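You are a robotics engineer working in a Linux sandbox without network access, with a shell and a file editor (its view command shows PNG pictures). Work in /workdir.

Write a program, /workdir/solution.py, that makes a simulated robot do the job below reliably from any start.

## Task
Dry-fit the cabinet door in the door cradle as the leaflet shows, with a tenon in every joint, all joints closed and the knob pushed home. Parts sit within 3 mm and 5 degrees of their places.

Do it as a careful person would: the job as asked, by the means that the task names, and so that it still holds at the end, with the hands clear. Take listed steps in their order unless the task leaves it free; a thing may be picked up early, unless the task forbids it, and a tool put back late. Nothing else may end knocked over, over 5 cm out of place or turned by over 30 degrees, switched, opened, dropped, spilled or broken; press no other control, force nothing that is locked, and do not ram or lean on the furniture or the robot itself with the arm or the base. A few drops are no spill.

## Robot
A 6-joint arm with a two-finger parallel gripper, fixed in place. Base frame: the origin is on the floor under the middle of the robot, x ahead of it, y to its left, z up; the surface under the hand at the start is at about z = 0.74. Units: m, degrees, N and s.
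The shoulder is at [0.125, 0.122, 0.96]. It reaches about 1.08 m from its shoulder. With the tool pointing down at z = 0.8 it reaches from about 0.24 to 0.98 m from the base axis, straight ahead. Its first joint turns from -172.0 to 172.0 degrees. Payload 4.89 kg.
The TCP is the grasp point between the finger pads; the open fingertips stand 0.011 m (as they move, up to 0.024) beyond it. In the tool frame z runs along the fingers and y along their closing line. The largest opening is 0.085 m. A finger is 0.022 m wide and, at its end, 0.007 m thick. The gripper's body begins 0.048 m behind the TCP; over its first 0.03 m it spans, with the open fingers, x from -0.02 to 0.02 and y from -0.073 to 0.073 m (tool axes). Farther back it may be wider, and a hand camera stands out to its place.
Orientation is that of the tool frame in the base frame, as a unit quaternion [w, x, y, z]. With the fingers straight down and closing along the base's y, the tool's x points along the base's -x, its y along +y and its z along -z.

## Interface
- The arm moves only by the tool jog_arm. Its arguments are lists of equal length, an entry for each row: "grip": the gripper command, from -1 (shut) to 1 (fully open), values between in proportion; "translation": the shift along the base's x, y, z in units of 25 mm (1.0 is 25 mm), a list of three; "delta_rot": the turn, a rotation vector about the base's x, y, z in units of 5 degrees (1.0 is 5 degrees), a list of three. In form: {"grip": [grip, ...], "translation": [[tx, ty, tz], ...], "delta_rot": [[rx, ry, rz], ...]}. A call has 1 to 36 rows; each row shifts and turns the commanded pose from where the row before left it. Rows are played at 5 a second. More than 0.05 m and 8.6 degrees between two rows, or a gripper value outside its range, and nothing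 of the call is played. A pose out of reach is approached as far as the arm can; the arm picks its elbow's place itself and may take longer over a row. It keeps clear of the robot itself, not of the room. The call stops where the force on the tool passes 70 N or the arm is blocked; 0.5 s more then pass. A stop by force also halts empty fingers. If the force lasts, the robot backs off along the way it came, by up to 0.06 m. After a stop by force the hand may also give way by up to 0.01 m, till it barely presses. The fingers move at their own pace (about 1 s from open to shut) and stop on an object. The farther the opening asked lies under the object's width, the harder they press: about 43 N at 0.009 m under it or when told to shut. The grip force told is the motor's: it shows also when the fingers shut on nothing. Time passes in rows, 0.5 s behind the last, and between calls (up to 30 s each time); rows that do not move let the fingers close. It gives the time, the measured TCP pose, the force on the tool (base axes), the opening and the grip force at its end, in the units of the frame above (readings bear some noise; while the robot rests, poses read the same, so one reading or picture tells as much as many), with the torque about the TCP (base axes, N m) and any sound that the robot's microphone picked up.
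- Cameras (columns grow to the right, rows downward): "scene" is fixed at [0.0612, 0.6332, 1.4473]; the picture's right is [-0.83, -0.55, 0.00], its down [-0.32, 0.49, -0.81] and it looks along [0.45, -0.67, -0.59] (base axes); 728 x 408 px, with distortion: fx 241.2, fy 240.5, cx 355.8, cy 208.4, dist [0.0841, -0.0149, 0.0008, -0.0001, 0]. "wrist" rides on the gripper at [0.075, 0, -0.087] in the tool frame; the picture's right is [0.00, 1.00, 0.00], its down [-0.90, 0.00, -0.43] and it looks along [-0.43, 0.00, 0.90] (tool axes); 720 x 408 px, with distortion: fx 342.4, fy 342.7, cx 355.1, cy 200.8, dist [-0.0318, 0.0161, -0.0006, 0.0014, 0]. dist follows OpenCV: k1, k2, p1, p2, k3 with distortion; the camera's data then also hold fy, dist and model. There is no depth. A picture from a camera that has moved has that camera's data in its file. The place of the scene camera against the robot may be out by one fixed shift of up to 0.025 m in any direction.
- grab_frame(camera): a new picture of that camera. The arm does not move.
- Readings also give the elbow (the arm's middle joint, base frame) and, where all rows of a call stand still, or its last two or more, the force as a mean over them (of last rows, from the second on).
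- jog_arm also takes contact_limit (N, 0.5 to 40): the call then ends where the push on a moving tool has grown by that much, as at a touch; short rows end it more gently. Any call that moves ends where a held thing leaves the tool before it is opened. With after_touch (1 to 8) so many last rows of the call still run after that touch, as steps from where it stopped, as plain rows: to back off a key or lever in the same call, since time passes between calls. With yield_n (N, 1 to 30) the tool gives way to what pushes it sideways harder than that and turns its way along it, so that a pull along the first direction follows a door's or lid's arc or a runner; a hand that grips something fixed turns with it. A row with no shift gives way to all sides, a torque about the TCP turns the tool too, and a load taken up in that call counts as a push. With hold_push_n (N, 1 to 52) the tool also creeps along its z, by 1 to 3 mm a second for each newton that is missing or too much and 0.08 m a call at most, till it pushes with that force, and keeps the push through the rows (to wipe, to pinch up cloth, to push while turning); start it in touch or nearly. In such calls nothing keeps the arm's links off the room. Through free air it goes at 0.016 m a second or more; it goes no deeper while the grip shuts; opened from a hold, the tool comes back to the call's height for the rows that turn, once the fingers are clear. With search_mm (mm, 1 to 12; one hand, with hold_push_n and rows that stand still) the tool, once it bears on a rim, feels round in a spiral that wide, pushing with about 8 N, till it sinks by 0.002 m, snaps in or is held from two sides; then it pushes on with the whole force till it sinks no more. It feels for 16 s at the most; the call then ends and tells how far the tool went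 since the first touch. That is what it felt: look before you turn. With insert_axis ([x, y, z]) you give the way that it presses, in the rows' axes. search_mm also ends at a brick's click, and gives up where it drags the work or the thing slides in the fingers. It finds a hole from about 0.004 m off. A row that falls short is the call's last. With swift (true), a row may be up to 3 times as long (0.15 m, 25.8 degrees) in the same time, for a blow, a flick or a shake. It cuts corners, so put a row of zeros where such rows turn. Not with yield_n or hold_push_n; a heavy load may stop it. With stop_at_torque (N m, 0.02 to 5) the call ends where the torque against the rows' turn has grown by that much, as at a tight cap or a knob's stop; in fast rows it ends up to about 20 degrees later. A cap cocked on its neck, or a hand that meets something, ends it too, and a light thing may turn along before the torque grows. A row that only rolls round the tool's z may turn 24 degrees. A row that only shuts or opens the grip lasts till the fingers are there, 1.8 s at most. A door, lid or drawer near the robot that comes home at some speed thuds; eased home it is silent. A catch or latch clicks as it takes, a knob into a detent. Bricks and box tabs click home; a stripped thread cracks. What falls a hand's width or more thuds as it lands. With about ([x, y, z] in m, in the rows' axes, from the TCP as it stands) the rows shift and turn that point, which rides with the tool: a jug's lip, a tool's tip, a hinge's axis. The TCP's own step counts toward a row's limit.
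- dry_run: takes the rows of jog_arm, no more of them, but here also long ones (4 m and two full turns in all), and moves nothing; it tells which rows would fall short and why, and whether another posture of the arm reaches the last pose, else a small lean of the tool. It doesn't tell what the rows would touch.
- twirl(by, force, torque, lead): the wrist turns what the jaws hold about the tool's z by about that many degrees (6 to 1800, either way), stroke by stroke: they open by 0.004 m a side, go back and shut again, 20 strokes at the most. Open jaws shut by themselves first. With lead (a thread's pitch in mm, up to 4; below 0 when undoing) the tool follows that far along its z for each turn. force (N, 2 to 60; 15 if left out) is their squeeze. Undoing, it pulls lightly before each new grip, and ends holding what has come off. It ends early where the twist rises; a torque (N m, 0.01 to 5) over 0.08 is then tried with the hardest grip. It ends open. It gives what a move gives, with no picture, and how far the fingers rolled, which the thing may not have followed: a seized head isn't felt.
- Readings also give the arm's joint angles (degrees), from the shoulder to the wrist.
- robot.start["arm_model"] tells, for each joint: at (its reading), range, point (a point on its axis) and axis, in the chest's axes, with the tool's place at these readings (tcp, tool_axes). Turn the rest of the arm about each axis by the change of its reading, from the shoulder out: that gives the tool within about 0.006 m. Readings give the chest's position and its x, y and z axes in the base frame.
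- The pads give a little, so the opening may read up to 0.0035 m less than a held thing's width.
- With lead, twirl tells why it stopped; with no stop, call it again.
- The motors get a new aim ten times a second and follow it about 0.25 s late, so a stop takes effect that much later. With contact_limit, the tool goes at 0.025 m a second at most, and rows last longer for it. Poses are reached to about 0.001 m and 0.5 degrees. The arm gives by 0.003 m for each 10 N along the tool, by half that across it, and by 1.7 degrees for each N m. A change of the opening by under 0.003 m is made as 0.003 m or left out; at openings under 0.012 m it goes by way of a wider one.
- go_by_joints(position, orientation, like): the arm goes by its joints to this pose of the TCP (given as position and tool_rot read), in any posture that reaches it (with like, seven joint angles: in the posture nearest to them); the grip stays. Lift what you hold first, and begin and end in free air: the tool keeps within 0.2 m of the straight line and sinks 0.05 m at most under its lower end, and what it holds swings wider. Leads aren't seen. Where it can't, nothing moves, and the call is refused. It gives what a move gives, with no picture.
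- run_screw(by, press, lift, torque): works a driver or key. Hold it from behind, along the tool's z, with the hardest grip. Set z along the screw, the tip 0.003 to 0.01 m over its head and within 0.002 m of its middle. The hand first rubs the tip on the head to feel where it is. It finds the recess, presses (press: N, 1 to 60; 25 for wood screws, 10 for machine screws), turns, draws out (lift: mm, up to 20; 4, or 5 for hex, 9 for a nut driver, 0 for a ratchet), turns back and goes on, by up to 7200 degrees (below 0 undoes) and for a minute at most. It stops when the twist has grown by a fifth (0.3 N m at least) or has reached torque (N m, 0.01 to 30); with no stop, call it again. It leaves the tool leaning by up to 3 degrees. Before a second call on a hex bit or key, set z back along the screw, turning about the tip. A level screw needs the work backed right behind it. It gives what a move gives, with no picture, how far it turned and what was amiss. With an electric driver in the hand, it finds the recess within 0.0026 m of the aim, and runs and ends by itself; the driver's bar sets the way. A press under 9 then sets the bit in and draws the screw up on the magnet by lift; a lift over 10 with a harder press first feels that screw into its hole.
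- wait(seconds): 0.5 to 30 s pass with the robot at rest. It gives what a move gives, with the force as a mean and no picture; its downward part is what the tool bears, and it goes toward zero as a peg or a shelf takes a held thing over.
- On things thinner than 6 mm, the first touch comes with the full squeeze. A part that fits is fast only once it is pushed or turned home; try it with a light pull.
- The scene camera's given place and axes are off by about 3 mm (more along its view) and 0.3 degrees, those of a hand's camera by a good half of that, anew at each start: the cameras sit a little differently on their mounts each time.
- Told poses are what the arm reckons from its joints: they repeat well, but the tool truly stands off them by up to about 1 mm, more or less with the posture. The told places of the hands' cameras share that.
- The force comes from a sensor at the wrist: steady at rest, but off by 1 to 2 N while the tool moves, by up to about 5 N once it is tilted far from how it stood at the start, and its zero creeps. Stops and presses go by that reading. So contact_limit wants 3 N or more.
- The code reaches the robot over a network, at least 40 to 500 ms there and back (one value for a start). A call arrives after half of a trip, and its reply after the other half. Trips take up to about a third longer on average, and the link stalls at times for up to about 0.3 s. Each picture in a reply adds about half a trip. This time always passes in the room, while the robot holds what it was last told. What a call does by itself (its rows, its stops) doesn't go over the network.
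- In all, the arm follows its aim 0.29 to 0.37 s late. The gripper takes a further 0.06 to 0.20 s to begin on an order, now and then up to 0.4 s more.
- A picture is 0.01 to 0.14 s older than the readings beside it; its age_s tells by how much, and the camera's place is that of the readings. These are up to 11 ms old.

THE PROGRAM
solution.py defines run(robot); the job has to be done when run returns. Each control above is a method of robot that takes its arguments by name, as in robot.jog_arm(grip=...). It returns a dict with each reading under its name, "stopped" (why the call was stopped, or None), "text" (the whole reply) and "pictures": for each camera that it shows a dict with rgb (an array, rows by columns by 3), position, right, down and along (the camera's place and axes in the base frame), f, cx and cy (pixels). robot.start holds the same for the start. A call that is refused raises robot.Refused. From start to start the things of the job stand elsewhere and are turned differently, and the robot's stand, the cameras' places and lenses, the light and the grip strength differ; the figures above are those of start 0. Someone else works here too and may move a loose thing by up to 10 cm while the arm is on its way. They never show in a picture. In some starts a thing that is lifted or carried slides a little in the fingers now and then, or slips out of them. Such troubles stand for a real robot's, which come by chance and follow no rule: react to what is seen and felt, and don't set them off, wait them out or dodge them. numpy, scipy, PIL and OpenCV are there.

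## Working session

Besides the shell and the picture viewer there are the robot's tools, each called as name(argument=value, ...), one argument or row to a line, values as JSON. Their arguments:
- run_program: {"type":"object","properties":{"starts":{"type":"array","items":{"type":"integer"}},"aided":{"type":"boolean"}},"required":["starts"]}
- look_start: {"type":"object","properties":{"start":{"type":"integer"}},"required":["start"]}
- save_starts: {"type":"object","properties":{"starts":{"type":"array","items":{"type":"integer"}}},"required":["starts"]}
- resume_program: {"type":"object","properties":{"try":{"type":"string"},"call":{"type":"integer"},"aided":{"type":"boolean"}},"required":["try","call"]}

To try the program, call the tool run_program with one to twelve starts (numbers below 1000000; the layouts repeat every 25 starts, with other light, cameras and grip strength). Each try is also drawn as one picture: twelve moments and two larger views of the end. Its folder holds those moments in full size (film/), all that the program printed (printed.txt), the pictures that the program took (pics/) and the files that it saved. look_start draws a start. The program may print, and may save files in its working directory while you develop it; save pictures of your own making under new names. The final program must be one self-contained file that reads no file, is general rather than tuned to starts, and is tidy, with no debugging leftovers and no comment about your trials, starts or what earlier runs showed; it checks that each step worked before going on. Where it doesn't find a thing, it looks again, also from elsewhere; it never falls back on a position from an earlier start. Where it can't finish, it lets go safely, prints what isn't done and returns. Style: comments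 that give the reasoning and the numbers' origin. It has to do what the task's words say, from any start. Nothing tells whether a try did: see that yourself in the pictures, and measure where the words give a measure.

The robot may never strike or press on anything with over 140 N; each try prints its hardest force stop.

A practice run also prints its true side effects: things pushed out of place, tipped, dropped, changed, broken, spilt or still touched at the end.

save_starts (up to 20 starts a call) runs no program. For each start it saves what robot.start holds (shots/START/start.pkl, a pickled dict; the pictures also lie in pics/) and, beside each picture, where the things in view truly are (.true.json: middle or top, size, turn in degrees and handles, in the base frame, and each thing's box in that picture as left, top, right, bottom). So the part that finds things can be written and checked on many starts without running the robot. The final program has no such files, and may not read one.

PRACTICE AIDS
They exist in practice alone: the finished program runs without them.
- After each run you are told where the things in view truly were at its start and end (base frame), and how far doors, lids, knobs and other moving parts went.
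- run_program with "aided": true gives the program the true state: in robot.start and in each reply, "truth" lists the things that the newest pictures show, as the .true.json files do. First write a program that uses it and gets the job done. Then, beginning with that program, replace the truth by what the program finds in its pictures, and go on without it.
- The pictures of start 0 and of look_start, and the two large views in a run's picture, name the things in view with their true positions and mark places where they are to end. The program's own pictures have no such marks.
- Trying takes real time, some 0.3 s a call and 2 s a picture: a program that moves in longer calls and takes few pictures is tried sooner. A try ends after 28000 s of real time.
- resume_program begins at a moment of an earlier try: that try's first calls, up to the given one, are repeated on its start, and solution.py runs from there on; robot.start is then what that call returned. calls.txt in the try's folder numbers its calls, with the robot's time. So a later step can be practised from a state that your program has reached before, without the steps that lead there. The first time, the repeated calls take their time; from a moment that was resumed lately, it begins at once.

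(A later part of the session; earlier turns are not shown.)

```bash
cd /workdir; sed -n 520,740p src/g_job.py; cat src/z_debug.py
```

```text
            for offset in ((0, -45, 20), (35, -25, 0), (-35, -25, 0), (0, -15, -12)):
                if Posture(shift(*self.along(*offset)) @ tool).possible:
                    hand.travel(shift(*self.along(*offset)) @ tool)
                    views.append(hand.look())
        else:
            mouth = apply(self.cradle.pose, [point for _, point in seat.guides])
            views = hand.look_at(mouth if norm(mouth[0] - mouth[-1]) > 80 else [mouth.mean(0)], tool, 135)
        for guide in dict.fromkeys(guide.part if guide else self.cradle for guide, _ in seat.guides):
            spread = freedom(guide.pose, (0.6, 0.6, 0.4), (0.15, 0.15, 0.3 if guide.shape.half[0] > 100 else 0.8))
            if fit(guide, views, self.things, spread) < SEEN - 0.1:
                raise Failed(f"the {guide.shape.name} that is to take the {seat.name} does not show")

    def dip_into_cradle(self, seat):
        """The slot is only 1 mm wider than the stile, too little to aim both ends at.  So one long
        edge is dipped in first and laid against the slot's wall, which squares the stile."""
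        hand, edge = self.hand, shift(0, 10, -22.5)

        def tool(x, y, z, roll):
            rolled = shift(x, y, z) @ edge @ turn(x=-roll) @ inv(edge)
            return self.entry(seat) @ rolled @ self.symmetry @ inv(hand.in_tool)

        for x in (0, 0.8, -0.8, 0, 1.6, -1.6):
            hand.travel(tool(0, -1.5, 30, 10))
            hand.check_hold()
            if not hand.lower(tool(x, -1.5, 4, 10)):
                continue
            hand.settle(tool(x, -1.5, 2.5, 10), self.leading_end(seat), 0.4)
            # Bearing on one end, the stile would turn in the fingers from about 4 N on.
            if not hand.feel_down((3.3, 1.4), 1.5):
                self.arm.follow([tool(x, *step) for step in ((0, -2.2, 10), (1.1, -2.2, 10), (1.1, -2.7, 6),
                                                             (1.1, -3.5, 3), (1.1, -5, 0), (0, -6, 0))],
                                contact_limit=14)
                return
            self.arm.move_by(12 * Z)
        raise Missed(f"the {seat.name} does not go into the cradle")

    def feel_into_joint(self, seat):
        """Feel the part into its guides; where it bears on a rim, lift it and aim a little aside.
        The chamfers of tenons and panels take up 1.6 mm."""
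        hand = self.hand
        for x, y in ((0, 0), (0, 1), (0, -1), (1, 0), (-1, 0), (0, 0), (0, 2), (0, -2), (2, 0), (-2, 0)):
            # From lower down, the hole's rim would show right behind the part's own edge.
            hand.travel(shift(z=40) @ self.tool_at_entry(seat))
            hand.check_hold()
            aim = shift(*self.along(x, y, 2.5)) @ self.tool_at_entry(seat)
            if not hand.lower(shift(z=1.5) @ aim):
                continue
            hand.settle(aim, self.leading_end(seat), 0.25)
            if not hand.feel_down((3.5, 1.5, 1.5, 1.5), 2.8 if seat.shape is BORED_STILE else 4.5):
                return
            self.arm.move_by(12 * Z)
        raise Missed(f"the {seat.name} does not go in")

    def press_home(self, seat):
        """Go down till the part stops.  If that is short of home, either it has slid down in the
        fingers, or it sticks and is eased to one side."""
        arm = self.arm

        def short():
            return arm.tool[2, 3] - self.tool_at_entry(seat)[2, 3] + seat.depth

        for x, y in ((0, 0.5), (0, -1), (0.6, 0.5), (-1.2, 0), (0.6, 1), (0, -2), (0, 1)):
            arm.move_by(-(short() + 8) * Z, pace=3.5, contact_limit=8)
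            note("down", short(), arm.force, arm.reading["stopped"] is not None)
            if short() > 2.5:
                self.hand.check_hold()
            if short() < 2.5:
                return
            arm.move_by(1.5 * Z)
            arm.move_by(self.along(x, y, 0))
        lack = short()
        arm.move_by((seat.depth - lack + 12) * Z, pace=6)
        raise Missed(f"the {seat.name} sticks {lack:.0f} mm short of home")

    def slide_knob_in(self, seat):
        """The loose door rocks back under 0.4 N, so the peg can't be pushed in.  It keeps the door
        rocked back by 3 mm and seeks the spot where the door's own weight slips the bore onto it:
        in a spiral while it is on the face, and away from the wall that it feels once it is in."""
        hand, arm, stile = self.hand, self.arm, self.seats[-2].part
        # The peg has 0.9 mm of play; these points are 0.65 mm apart and reach 2.5 mm out.
        radii = 0.65 * np.sqrt(np.arange(48) / np.pi)
        angles = 2 * np.pi * radii / 0.65
        spiral = np.diff(np.c_[radii * np.cos(angles), 0 * radii, radii * np.sin(angles)], axis=0)

        hand.travel(shift(*self.along(0, -12, 0)) @ self.tool_at_entry(seat))
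        hand.check_hold()
        entry, upright = self.tool_at_entry(seat), stile.pose
        hand.settle(shift(*self.along(0, -2.5, 0)) @ entry, self.leading_end(seat), 0.25)
        arm.move_by(0 * Z, rest=4)
        free, step, turns = arm.force, 5.5 * Y, 0
        for _ in spiral:
            # The arm follows only steps of over 1 mm, so a smaller one is made by way of a step back.
            rows = [-2.4 * Y, step - step[1] * Y + 2.4 * Y] if step[1] < 2.4 else []
            rows += [step[1] * Y / 2] * 2 + [0 * Y] * 4
            arm.play([np.r_[self.along(*row), 0, 0, 0] for row in rows], contact_limit=8)
            wall = (arm.force - free) @ self.cradle.pose[:3, :3] * (1, 0, 1)
            rocking = Thing(stile.shape, upright @ shift(y=2))
            seen = fit(rocking, [hand.look()], self.loose(KNOB), freedom(upright, (0.5, 2.5, 0.3), (1, 0.1, 0.2)))
            rocked = (inv(upright) @ rocking.pose)[1, 3]
            depth = (arm.tool - entry)[:3, 3] @ self.along(*Y) - rocked
            note("peg", turns, (arm.tool - entry)[:3, 3] @ self.cradle.pose[:3, :3], "rocked", rocked, "depth", depth, wall, seen)
            if depth > 8 or seen < SEEN:
                break
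            step = Y * (3.3 - rocked) * (abs(3.3 - rocked) > 1.2)
            if norm(wall) > 0.5:
                # Arm and pads give by about 0.25 mm for each N.
                step, turns = step + 0.2 * unit(wall) + 0.25 * wall, 0
            elif rocked > 2:
                step, turns = step + spiral[turns], turns + 1
        if depth < 6.5:  # not deep enough to carry the knob's weight
            arm.move_by(self.along(0, -35, 0), pace=2)
            raise Missed("the knob does not go in")
        arm.move_by(self.along(0, -rocked, 0), pace=2.4)

    def pinch_knob(self, seat):
        """Push the knob home with one finger on its head and the other behind the stile."""
        hand, arm, stile = self.hand, self.arm, self.seats[-2].part
        width = 20 + 40 - seat.depth
        middle = stile.pose @ shift(0, 10 - width / 2, BORE_HEIGHT - 12 + fingertip(width))
        arm.grip(width + 26)
        tool = min((middle @ way @ DOWN for way in BOTH_WAYS), key=lambda tool: abs(Posture(tool).roll))
        hand.travel(shift(z=45) @ tool)
        hand.settle(shift(z=35) @ tool, [(0, 0, 12)], 0.4)
        if arm.move_by(tool[:3, 3] - arm.tool[:3, 3], pace=4, contact_limit=5):
            arm.grip(width + 10)
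            arm.grip(width + 4)
            arm.grip(0)
        note("pinch", arm.opening, arm.force)
        closed = arm.opening
        arm.grip(width + 26)
        arm.move_by(45 * Z, pace=8)
        return closed < width + 1

    def check(self, seat, part):
        """Measure a part that should be in its seat."""
        part.pose = home = self.home(seat)
        views = self.hand.look_at_part(part, self.arm.tool, 135)
        slant = 0.2 if seat.shape.half[0] > 100 else 0.6
        seen = fit(part, views, self.things, freedom(home, (1, 1, 1), (0.5, slant, slant)))
        note("check", seen, (inv(home) @ part.pose)[:3, 3], rotation_between(UPRIGHT, inv(home) @ part.pose))
        if seen < SEEN - 0.1:
            raise Lost(part)

    def advance(self, seat):
        """Take the next step towards filling a seat."""
        hand = self.hand
        if hand.held:  # it did not go in; a new look at the seat and a new hold may do better
            hand.put_down(hand.source)
        elif seat.shape is KNOB and (knob := self.occupant(seat, short=9)):
            self.knob_home = self.pinch_knob(seat)
            self.check(seat, knob)
        elif self.fetch(seat):
            if seat.shape is KNOB:
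                self.slide_knob_in(seat)
                hand.let_go()
            else:
                (self.dip_into_cradle if seat.shape is PLAIN_STILE else self.feel_into_joint)(seat)
                self.press_home(seat)
                self.check(seat, hand.let_go())

    def fill(self, seat):
        for _ in range(14):
            try:
                self.advance(seat)
            except Slipped:
                part = self.hand.drop_load()
                note("fell", part.shape.name, part.place)
                self.arm.move_by(40 * Z)
                self.bench.recover(part)
            except Lost as lost:
                note("lost", lost.part.shape.name, lost.part.place)
                self.bench.recover(lost.part)
            except Missed as missed:
                note("failed", missed)
                continue
            seat.part = self.occupant(seat) if seat.shape is not KNOB or self.knob_home else None
            if seat.part:
                seat.part.fixed = True
                return
        raise Failed(f"the {seat.name} could not be put in")

    def withdraw(self):
        """Set down what is still held, and take the hand up and away from the door."""
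        hand = self.hand
        with contextlib.suppress(Failed):
            if hand.held:
                hand.put_down(hand.source)
        with contextlib.suppress(Failed):
            if self.arm.holding:
                self.arm.move_by(-350 * Z, contact_limit=4)
                hand.let_go()
            hand.travel(shift(520, -100, TABLE + 350) @ DOWN)

    def run(self):
        try:
            self.bench.find_everything()
            for seat in self.seats:
                self.fill(seat)
            # The bored stile is at its height only while all the joints under it are closed.
            top = self.seats[-2]
            top.part.fixed = False
            self.check(top, top.part)
            top.part = self.occupant(top)
            if not top.part:
                raise Failed("the door has opened")
            print("The door is fitted together and the knob is home.")
        except (Failed, self.arm.robot.Refused) as failure:
            print(f"Stopped: {failure}.  Not in place:", ", ".join(seat.name for seat in self.seats if not seat.part))
            note("failed", _tb.format_exc()[-700:])
        self.withdraw()


def run(robot):
    Job(robot).run()


# ---- development only
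import pickle as _pk, traceback as _tb, time as _time
_LOG=[]; _REC=[]; _VIEWS=[]; _JOB=[]
def _f(a):
    if isinstance(a,(float,np.floating)): return '%.2f'%a
    if isinstance(a,np.ndarray): return '['+' '.join('%.2f'%v for v in a.ravel())+']'
    return str(a)
def note(*a): _LOG.append('%d %s'%(_N[0],' '.join(map(_f,a))))
_N=[0]
import copy as _copy, resource as _res
def _light(v):
    c=_copy.copy(v); c.image=None; return c
_look=Arm.look
def _lk(self):
    v=_look(self); v.id=len(_VIEWS); v.call=_N[0]; _VIEWS.append(_light(v)); return v
Arm.look=_lk
_hl=Hand.look
def _hlk(self):
    v=_hl(self); _VIEWS[-1].held_boxes=v.held_boxes; return v
Hand.look=_hlk
_fit=fit
def fit(thing,views,things,spread,*a,**k):
    before=thing.pose; r=_fit(thing,views,things,spread,*a,**k)
    _REC.append(dict(name=thing.shape.name,before=before,after=thing.pose,views=[v.id for v in views],things=[(t.shape.name,t.pose) for t in things if t is not thing and t is not views[-1].held],held=thing is views[-1].held,spread=spread,score=r,call=_N[0],mount=views[0].lens.mount,by=_tb.extract_stack()[-2].name))
    return r
class _Count:
    def __init__(s,r): s._r=r; s.start=r.start; s.Refused=r.Refused; s.truth=[]
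    def __getattr__(s,n):
        def f(**k):
            r=getattr(s._r,n)(**k); _N[0]+=1
            if n=='grab_frame': s.truth.append(r.get('truth'))
            if r.get('stopped') and 'as much as was asked' not in r['stopped']: note('STOP',r['stopped'][:200])
            for l in r['text'].split('\n'):
                if 'heard' in l or 'out of reach' in l: note('TEXT',l[:160])
            return r
        return f
_init=Job.__init__
def _ini(self,robot): _init(self,robot); _JOB.append(self)
Job.__init__=_ini
_SNAPS=[]
def _snap(j): return dict(call=_N[0],strayed=[t.strayed for t in j.things],things=[(t.shape.name,t.pose) for t in j.things],seats=[j.things.index(s.part) if s.part else None for s in j.seats],mount=j.arm.lens.mount,room=j.hand.room)
_adv=Job.advance
def _fl(self,seat): _SNAPS.append(_snap(self)); return _adv(self,seat)
Job.advance=_fl
def restore(robot,run,call):
    import glob
    R=_pk.load(open(glob.glob('/workdir/runs/*'+run)[0]+'/rec.pkl','rb')); S=[s for s in R.get('snaps',[]) if s['call']==call]; S=S[0] if S else R
    _N[0]=call
    robot.start=dict(robot.wait(seconds=0.5),pictures=robot.grab_frame(camera='wrist')['pictures'])
    SH={s.name:s for s in (PLAIN_STILE,BORED_STILE,END_RAIL,TWIN_RAIL,TENON,PANEL,KNOB,CRADLE,BLOCK,STAND,LEAFLET)}
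    robot.truth.clear()
    j=Job(robot); j.things+=[Thing(SH[n],p) for n,p in S['things']]; j.hand.room=S['room']; j.arm.lens.mount=S['mount']
    for t,f in zip(j.things,S.get('strayed',[])): t.strayed=f
    j.bench.cradle=[t for t in j.things if t.shape is CRADLE][0]
    j.hand.room=room_round(j.cradle)
    for s,i in zip(j.seats,S['seats']): s.part=None if i is None else j.things[i]
    for s in j.seats:
        if s.part: s.part.fixed=True
    return j
_HUNTS=[]; _bh=Bench.hunt
def _hu(self,shape,views,decoys,spot,scatter):
    p=_bh(self,shape,views,decoys,spot,scatter)
    _HUNTS.append(dict(name=shape.name,views=[v.id for v in views],decoys=[d.pose for d in decoys],spot=spot.copy(),scatter=scatter,things=[(t.shape.name,t.pose) for t in self.things],result=p,call=_N[0])); return p
Bench.hunt=_hu
# injected drops: INJECT(job,seat) gives the share of the first carry at which the fingers open, or None
_ARMED=[None]; _tr=Hand.travel
def _travel(self,goal):
    if not(self.held and _ARMED[0] is not None): return _tr(self,goal)
    share,_ARMED[0]=_ARMED[0],None; legs=[]; arm=self.arm
    arm.follow=lambda leg: legs.append(leg) or True
    _tr(self,goal); del arm.follow
    path=sum(legs,[]); k=max(1,int(share*len(path))); arm.follow(path[:k])
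    arm.holding=None; arm.asked=arm.opening+14; arm.follow((path[k:]+[path[-1]]*3)[:3]); arm.grip(0); note('TEXT injected',share)
    raise Slipped('injected')
Hand.travel=_travel
_fl0=Job.fill
def _fl1(self,seat):
    _ARMED[0]=globals().get('INJECT',lambda j,s:None)(self,seat); return _fl0(self,seat)
Job.fill=_fl1
_run=run
def run(robot):
    t=_time.process_time(); c=_Count(robot)
    try: (globals().get('experiment') or _run)(c)
    except Exception as e: _LOG.append('EXC '+' < '.join('%s:%d'%(f.name,f.lineno) for f in _tb.extract_tb(e.__traceback__)[::-1][:6])+' '+repr(e)); print(_LOG[-1][-300:])
    j=_JOB[-1]
    _pk.dump(dict(hunts=_HUNTS,snaps=_SNAPS,rec=_REC,views=[dict(tool=v.tool,fingers=v.fingers,call=v.call,held=v.held_boxes) for v in _VIEWS],truth=c.truth,things=[(t.shape.name,t.pose) for t in j.things],seats=[j.things.index(s.part) if s.part else None for s in j.seats],mount=j.arm.lens.mount,room=j.hand.room),open('rec.pkl','wb'))
    open('log.txt','w').write('\n'.join(_LOG)+'\n')
    print('cpu',round(_time.process_time()-t),'MB',_res.getrusage(0).ru_maxrss//1024,'seats',sum(s.part is not None for s in j.seats))
```

```bash
cd /workdir; cat src/f_hand.py
```

```text
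# ---------------------------------------------------------------------------------------------
# Handling: getting about without touching, and taking, carrying and letting go of parts
# ---------------------------------------------------------------------------------------------

OVER_LOOSE_PARTS = TABLE + 155  # a panel in the stand, the tallest of them, ends 132 mm up
ROOMY = 25.0                    # the gap kept on the way, where there is that much room
SEEN = 0.42                     # a thing that is there agrees by 0.55 to 0.9, others by under 0.35


class Blocked(Failed):
    """The arm does not get to a pose."""


class Lost(Failed):
    """A part is not where it was last seen."""

    def __init__(self, part):
        super().__init__(f"the {part.shape.name} is not where it was seen")
        self.part = part


class Grasp:
    """A way to hold a part: the tool's pose in the part's frame, and the width between the pads."""

    def __init__(self, tool, width, pads, back, cost, for_fitting, play=10):
        self.tool, self.width, self.cost = tool, width, cost
        self.pads = pads                # the middle of their hold, in the tool frame
        self.back = shift(z=-back)      # the step along its axis that takes the tool clear of the part
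        self.for_fitting = for_fitting  # whether the part can go into the door held like this
        self.opening = min(WIDEST, width + 2 * play)  # with which the fingers come and go
        self.start = tool               # where the tool comes to the resting part ...
        self.raised = UPRIGHT           # ... and how it moves that part before the fingers shut

    def levering(self, top, sense):
        """This hold for a panel that lies flat, and so is wider than the fingers open: they come
        aslant over an edge that overhangs, and the lower one tips the panel up about its far edge."""
        tipped = turn(*sense * 38 * np.cross(top, Y))
        grasp = Grasp(self.tool, self.width, self.pads, 8 - self.back[2, 3], self.cost + 3, self.for_fitting, 16)
        grasp.start = about(apply(self.tool, self.pads), tipped) @ self.tool
        grasp.raised = about(-top * PANEL.half, tipped)
        return grasp

    def boxes(self):
        """The open hand, and the pads as they stand when shut, which is a little farther out."""
        return np.concatenate([hand_boxes(self.opening), finger_boxes(self.width)[[0, 5]]])


def knob_grasps():
    """By the rim of its head.  For fitting, the tool leans to the camera's side so that the peg
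    stays in view.  When the knob stands on its head, only a corner of the pads gets at the rim."""
    tip = fingertip(27.6)
    holds = [(pitch, 0, past) for pitch in (*range(20, 181, 10), -50, -70, -90) for past in (8, 5)]
    holds += [(130, 7, 4), (-130, -7, 4)]
    return [Grasp(turned @ shift(*KNOB_HEAD) @ turn(y=-pitch) @ DOWN @ shift(aside, 0, past - tip), 27.6,
                  np.array([-aside, 0, tip - past]), past + 18, (8 - past) / 3 + (pitch == 20), 0 < pitch < 75)
            for pitch, aside, past in holds for turned in KNOB.symmetries]


@functools.cache
def grasps(shape):
    """The ways to hold a part.  The pads lie flat on two faces and come over a third, the top;
    the tool may lean about their closing line.  `bite` is how far under the top they reach."""
    if shape is KNOB:
        return knob_grasps()
    options = []
    for closing, top in itertools.product((X, -X, Y, -Y, Z, -Z), repeat=2):
        frame = np.eye(4)
        frame[:3, :3] = np.c_[np.cross(closing, top), closing, top]
        length, width, height = 2 * abs(frame[:3, :3].T @ shape.half)
        if closing @ top or width > WIDEST - 12:
            continue
        # The whole pad is to bear where it can; a tenon stands out of its joint by only 19.5 mm.
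        full = min(height - 1, 17 if shape is TENON else 36 if height < 50 else 45)
        offsets = (35, 70) if length > 200 else (length / 2 - 12,) if length > 36 else ()
        cells = np.mgrid[-10.5:11, 0:1, -35.5:0].reshape(3, -1).T + fingertip(width) * Z
        for bite, pitch in itertools.product((full, 0.7 * full, 0.45 * full), np.arange(-52.5, 53, 7.5)):
            leaning = turn(y=pitch) @ DOWN
            pad = apply(leaning, cells)
            rise = height / 2 - bite + 0.5 - pad[:, 2].min()
            under = pad[:, 2] + rise < height / 2
            for offset in (0, *offsets, *np.negative(offsets)):
                aside = offset - pad[under, 0].mean()
                touching = under & (abs(pad[:, 0] + aside) < length / 2)
                if touching.sum() > 45:  # square mm
                    cost = abs(offset) / 25 + 300 / touching.sum() + 2 * (1 - bite / full) + 2 * (closing[1] == 0)
                    options += [Grasp(frame @ shift(aside, 0, rise) @ leaning, width, cells[touching].mean(0),
                                      bite / np.cos(np.radians(pitch)) + 6, cost + extra, closing[1] and top[2], play)
                                for play, extra in ((10, 0), (3.5, 4))]
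                    if shape is PANEL and bite < full:
                        options += [options[-2].levering(top, sense) for sense in (-1, 1)]
    return options


class Hand:
    """The arm among the things: it knows where they are and what it holds."""

    def __init__(self, robot):
        self.arm = Arm(robot)
        self.things = []
        self.room = np.array([TABLE_TOP])  # and the wall, once the cradle shows where that is
        self.held = None
        self.grasp = None
        self.in_tool = None  # the held part's pose in the tool frame
        self.source = None   # its pose where it was taken

    # ----- Getting about

    def obstacles(self, without=()):
        return np.concatenate([self.room, boxes_of(self.things, [self.held, *without])])

    def load(self):
        """The boxes that move with the tool."""
        boxes = hand_boxes(round(max(self.arm.opening, self.arm.asked)))
        return np.concatenate([boxes, self.in_tool @ self.held.shape.boxes]) if self.held else boxes

    @staticmethod
    def gap(tools, load, obstacles):
        """The least gap over these poses of the tool; -inf if the arm cannot take one of them."""
        postures = [Posture(tool) for tool in tools]
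        if not all(posture.possible for posture in postures):
            return -np.inf
        boxes = [tool @ load for tool in tools] + [posture.boxes() for posture in postures]
        return clearance(np.concatenate(boxes), obstacles)

    def routes(self, start, goal, load):
        """Lists of corners from start to goal, the lowest first.  Long ways lead over the height
        of all loose parts, since one of them may have been moved since it was seen."""
        if norm(goal[:2, 3] - start[:2, 3]) < 130 and norm(rotation_between(start, goal)) < 25:
            yield [goal]
        hang = max(end[2, 3] - corners(end @ load)[:, 2].min() for end in (start, goal))
        for height in OVER_LOOSE_PARTS + hang + np.arange(0, 240, 30):
            raised = [shift(z=max(0, height - end[2, 3])) @ end for end in (start, goal)]
            over = [within_reach(end) for end in raised]
            yield [*over, goal]
            inner = [shift(*unit((SHOULDER - end[:3, 3]) * (1, 1, 0)) * 90) @ end for end in over]
            yield [over[0], *inner, over[1], goal]
            # A hand that leans can often rise straight only if it rights itself on the way.
            yield [*(within_reach(nudged(end, np.r_[0, 0, 0, righting(-end[:3, 2])])) for end in raised), goal]

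    def travel(self, goal):
        """Go to a pose of the tool by the first route that is no tighter than its own two ends."""
        start, load, obstacles = self.arm.tool, self.load(), self.obstacles()
        at_ends = np.maximum(0, [self.gap([end], load, obstacles) for end in (start, goal)]) - 1
        best, best_lack = None, np.inf
        for route in self.routes(start, goal, load):
            legs = [sweep(a, b) for a, b in zip([start, *route], route)
                    if norm(a[:3, 3] - b[:3, 3]) + norm(rotation_between(a, b)) > 0.01]
            path = [start, *itertools.chain(*legs)]
            path = [between(a, b, share) for a, b in zip(path, path[1:]) for share in (0.5, 1)]
            lack = 0
            for tool in path:
                # Away from either end the gap should open up, and it must do so a little.
                away = norm(tool[:3, 3] - [start[:3, 3], goal[:3, 3]], axis=1)
                wanted, needed = min(ROOMY, *at_ends + away / 8), min(3, *at_ends + away / 40)
                gap = self.gap([tool], load, obstacles)
                lack = max(lack, np.inf if gap < needed else wanted - gap)
                if lack >= best_lack:
                    break
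            if lack < best_lack:
                best, best_lack = legs, lack
            if best_lack == 0:
                break
        if best is None:
            raise Blocked("there is no clear way for the arm")
        for leg in best:
            if not self.arm.follow(leg):
                raise Blocked(f"the arm was stopped on its way ({self.arm.reading['stopped']})")

    def settle(self, goal, points, tolerance):
        """Correct the tool till these points (tool frame) are where the goal pose has them.

        The arm lands some 0.4 mm off, differently for every aim; so it takes part of the error
        at a time, and stops at the first landing that is good enough.
        """
        self.arm.follow([goal])
        for attempt in range(7):
            errors = apply(goal, points) - apply(self.arm.tool, points)
            if norm(errors * (1, 1, 0.5), axis=1).max() < tolerance * (1 + attempt / 6):
                break
            twist = rotation_between(self.arm.tool, goal)
            twist *= 0.7 * (norm(twist) > 0.12)  # less than that is the reading's rounding
            lever = apply(self.arm.tool, points).mean(0) - self.arm.tool[:3, 3]
            self.arm.play([np.r_[0.7 * errors.mean(0) - np.cross(np.radians(twist), lever), twist]])

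    # ----- Looking

    def look(self):
        view = self.arm.look()
        if self.held:
            self.held.pose = view.tool @ self.in_tool
            view.held, view.held_boxes = self.held, grown(self.held.boxes, 1)
        return view

    @staticmethod
    def viewpoint(spot, attitude, height, aside, inset):
        """The tool, turned as `attitude`, with its camera `height` over a spot and as nearly above
        it as leaves the spot in the picture's upper half, `inset` degrees or more from the rim."""
        lean = np.degrees(np.arctan2(attitude[2, 0], -attitude[2, 2]))
        angle = np.radians(np.clip(lean + 4, inset - 5, 26))  # the rim is 5 degrees off the tool's axis
        ray = attitude[:3, :3] @ (-np.sin(angle), 0, np.cos(angle))
        tool = attitude.copy()
        tool[:3, 3] = spot + ray * height / ray[2] + attitude[:3, :3] @ (aside * Y - CAMERA[:3, 3])
        return within_reach(tool)

    def look_at(self, spots, attitude, height, asides=(-35, 35), inset=12):
        """Views of each spot from two sides, each from as low as leaves the hand in free air."""
        views = []
        for spot in spots:
            asides = asides[::-1]
            for aside in asides:
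                tools = (self.viewpoint(spot, attitude, height + rise, aside, inset) for rise in range(0, 180, 20))
                tool = next((tool for tool in tools if self.gap([tool], self.load(), self.obstacles()) > 14), None)
                if tool is not None:
                    with contextlib.suppress(Blocked):
                        self.travel(tool)
                        views.append(self.look())
        return views

    def look_at_part(self, part, attitude, height):
        """Views of a part's top; a stile tells where it is lengthwise only at its ends."""
        rise = min(corners(part.boxes)[:, 2].max() - part.place[2], 62)
        ends = (-135, 135) if part.shape.half[0] > 100 else (0,)
        views = self.look_at([apply(part.pose, x * X) + rise * Z for x in ends], attitude, height)
        return views or [self.look()]

    def is_gone(self, thing, views):
        """Whether these views should show a movable thing and do not.  One that has shifted
        by just a few mm is followed."""
        others, trial = [t for t in self.things if t is not thing], Thing(thing.shape, thing.pose)
        if thing.fixed or len(scores := support(trial, views, others)[0]) < 60:
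            return False
        seen = fit(trial, views, others, resting_spread(trial, 1.5))
        if seen > max(SEEN, scores.mean() + 0.15) and abs(corners(trial.boxes - thing.boxes)).max() > 2.5:
            note("shifted", thing.shape.name, trial.place - thing.place, scores.mean(), seen)
            thing.pose = trial.pose
        return seen < SEEN - 0.1

    # ----- Taking and letting go

    def rate(self, grasp, tool, approach, obstacles):
        """The cost of a grasp with the tool at this pose, which the part comes to or leaves by `approach`."""
        tools = [tool, tool @ grasp.back, shift(*approach) @ tool]
        gap = self.gap(tools, grasp.boxes, obstacles)
        if gap < 0.7:
            return np.inf
        return max(0, 12 - gap) / 2.5 + 4 * abs(tool[2, 1]) + max(Posture(tool).strain for tool in tools)

    def rate_taking(self, grasp, part, obstacles):
        start, raised = part.pose @ grasp.start, part.pose @ grasp.raised
        if clearance(grasp.start @ hand_boxes(grasp.opening), part.shape.boxes) < 2.5:
            return np.inf
        return self.rate(grasp, start, (raised @ grasp.tool - start)[:3, 3] + 20 * Z, obstacles)

    def plan(self, part, goals, approach, for_fitting):
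        """The cheapest (cost, grasp, goal) to take a part and to bring it to one of the goal poses."""
        def leaning(tools, poses):
            leans = np.degrees(np.arccos(np.clip(-np.array(tools)[:, :3, 2] @ np.array(poses)[:, 2, :3].T, -1, 1)))
            return np.where(leans < 68, (leans / 35) ** 2, np.inf)

        obstacles = self.obstacles([part])
        lies_flat = abs(part.pose[2, 1]) > 0.85
        options = [grasp for grasp in grasps(part.shape)
                   if (grasp.for_fitting or not for_fitting) and (lies_flat or grasp.raised is UPRIGHT)]
        least = (np.array([[grasp.cost] for grasp in options]) + leaning([grasp.start for grasp in options], [part.pose])
                 + leaning([grasp.tool for grasp in options], goals))
        best, taking = (np.inf, None, None), {}
        for i, j in zip(*np.unravel_index(least.argsort(axis=None), least.shape)):
            if least[i, j] >= best[0]:
                break
            grasp, tool = options[i], goals[j] @ options[i].tool
            if i not in taking:
                taking[i] = self.rate_taking(grasp, part, obstacles)
            if least[i, j] + taking[i] < best[0]:
                swing = abs(Posture(tool).roll - Posture(part.pose @ grasp.start).roll)
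                cost = least[i, j] + taking[i] + self.rate(grasp, tool, approach, obstacles) + swing / 200
                if cost < best[0]:
                    best = cost, grasp, goals[j]
        return best

    def take(self, part, grasp):
        """Look at the part once more from close by, take it and lift it clear."""
        arm = self.arm
        arm.grip(grasp.opening)
        views = self.look_at_part(part, part.pose @ grasp.start, 150)
        fit(part, views, self.things, resting_spread(part, 2))
        if weakest_agreement(part, views, self.things) < SEEN - 0.05:
            raise Lost(part)
        for neighbour in self.things:
            if self.is_gone(neighbour, views):
                raise Lost(neighbour)
        self.travel(within_reach(part.pose @ grasp.start @ grasp.back @ shift(z=-10)))
        views.append(self.look())
        fit(part, views, self.things, resting_spread(part, 0.4), search=False)
        if agreement(part, views[-1:], self.things) < SEEN - 0.1:
            raise Lost(part)

        tool = part.pose @ grasp.start
        self.settle(tool @ grasp.back, [grasp.pads], 0.6)
        hovering = arm.tool[:3, 3]
        reached = arm.move_by(tool[:3, 3] - hovering, pace=4, contact_limit=6)
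        reached = reached or norm(arm.tool[:3, 3] - tool[:3, 3]) < 2
        if reached and grasp.raised is not UPRIGHT:
            part.pose = part.pose @ grasp.raised
            tool = part.pose @ grasp.tool
            reached = arm.move_by(tool[:3, 3] - arm.tool[:3, 3], pace=3, contact_limit=6)
            hovering = (tool @ grasp.back)[:3, 3]
        before = arm.tool
        if reached:
            arm.grip(0)
        note("grip", arm.opening, grasp.width, before[:3, 3] - tool[:3, 3])
        if abs(arm.opening - grasp.width) > 2.5:
            arm.grip(grasp.opening)
            arm.move_by(hovering - arm.tool[:3, 3])
            raise Lost(part)
        arm.holding = arm.opening

        # The pads bring the part into their middle and square to them; they leave the rest as it was.
        error = inv(before) @ tool
        pitch = rotation_between(UPRIGHT, error)[1]
        self.in_tool = shift(error[0, 3], 0, error[2, 3]) @ turn(y=pitch) @ inv(grasp.tool)
        self.held, self.grasp, self.source = part, grasp, before @ self.in_tool
        others = self.obstacles()
        lift = next((z for z in range(22, 150, 10) if clearance(shift(z=z) @ part.boxes, others) > 1), 22)
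        arm.move_by(lift * Z, pace=8)

    def check_hold(self):
        """Measure the part in the fingers, where it may have slid and turned; tell how far it slid."""
        part, view = self.held, self.look()
        expected, pads = part.pose, apply(view.tool, self.grasp.pads)
        # Held by its ridged narrow sides, a tenon can roll between the pads.
        roll = 8 if part.shape is TENON and self.grasp.width > 20 else 0.2

        def trial(drop, shifts, pitch):
            part.pose = shift(z=-drop) @ expected
            spread = freedom(view.tool, shifts, (roll, pitch, roll), pads - part.place)
            return fit(part, [view], self.things, spread), part.pose

        score, pose = trial(0, (0.5, 0.4, 0.5), 0.3)
        slid = max((trial(drop, (1.5, 0.4, 2), 2.5) for drop in range(-4, 5 - int(self.grasp.back[2, 3]), 4)),
                   key=lambda result: result[0])
        part.pose = slid[1] if slid[0] > max(score + 0.08, SEEN) else pose
        note("hold", score, slid[0], (inv(view.tool) @ part.pose - self.in_tool)[:3, 3], rotation_between(self.in_tool, inv(view.tool) @ part.pose))
        self.in_tool = inv(view.tool) @ part.pose
        return norm(part.place - expected[:3, 3])

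    def glide(self, tool):
        """Go gently to this pose of the tool; tell whether nothing was touched on the way."""
        start = self.arm.tool
        return self.arm.follow([between(start, tool, share) for share in np.linspace(0.1, 1, 10)], contact_limit=5)

    def lower(self, tool):
        """Bring the held part down to this pose of the tool, or back up if it touches on the way."""
        height = self.arm.tool[2, 3]
        if self.glide(tool):
            return True
        self.arm.move_by((height - self.arm.tool[2, 3]) * Z, pace=8)
        return False

    def feel_down(self, steps, limit):
        """Go down step by step; tell whether the part came to bear with over `limit` N."""
        arm = self.arm
        arm.move_by(0 * Z, rest=5)
        free = arm.force
        for step in steps:
            arm.move_by(-step * Z, pace=2, rest=5)
            note("probe", arm.tool[:3, 3], arm.force - free)
            if (arm.force - free)[2] > limit:
                return True
        return False

    def put_down(self, pose):
        """Set the held part down at this pose, gently enough that it does not turn in the fingers."""
        self.travel(shift(z=40) @ pose @ inv(self.in_tool))
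        self.check_hold()
        if (self.glide(shift(z=3) @ pose @ inv(self.in_tool))
                and not self.feel_down([1.5] + [0.8] * 20, 1.5 + 2 * (self.held.shape.half.max() > 100))):
            raise Failed(f"nothing was felt under the {self.held.shape.name}")
        self.let_go()

    def drag(self, tool, path):
        """Slide a lying part along level steps under the shut fingers, which start at `tool`.
        The pads grip wood (0.7) better than the bench does (0.5); 5 N make the part's weight count little."""
        arm = self.arm
        arm.grip(0)
        self.travel(shift(z=25) @ tool)
        arm.move_by(-35 * Z, pace=2, contact_limit=3)
        arm.play([np.zeros(6)] * 8 + [np.r_[step / 4, 0, 0, 0] for step in path for _ in range(4)], hold_push_n=5)
        arm.move_by(40 * Z, pace=8)

    def shove(self, tool, offset):
        """Come down to this pose with shut fingers and push gently along a level line."""
        arm = self.arm
        arm.grip(0)
        self.travel(shift(z=60) @ tool)
        if arm.move_by(-60 * Z, pace=5, contact_limit=4):
            arm.move_by(offset, pace=5, contact_limit=8)
            arm.move_by(-10 * unit(offset))
        arm.move_by(60 * Z, pace=8)

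    def drop_load(self):
        """Note that the part is out of the hand, at about the pose that it last had there."""
        part, self.held = self.held, None
        part.pose = self.arm.tool @ self.in_tool
        return part

    def let_go(self):
        part = self.drop_load()
        self.arm.grip(self.grasp.opening)
        self.arm.move_by(self.arm.tool[:3, :3] @ self.grasp.back[:3, 3], pace=8)
        return part
```

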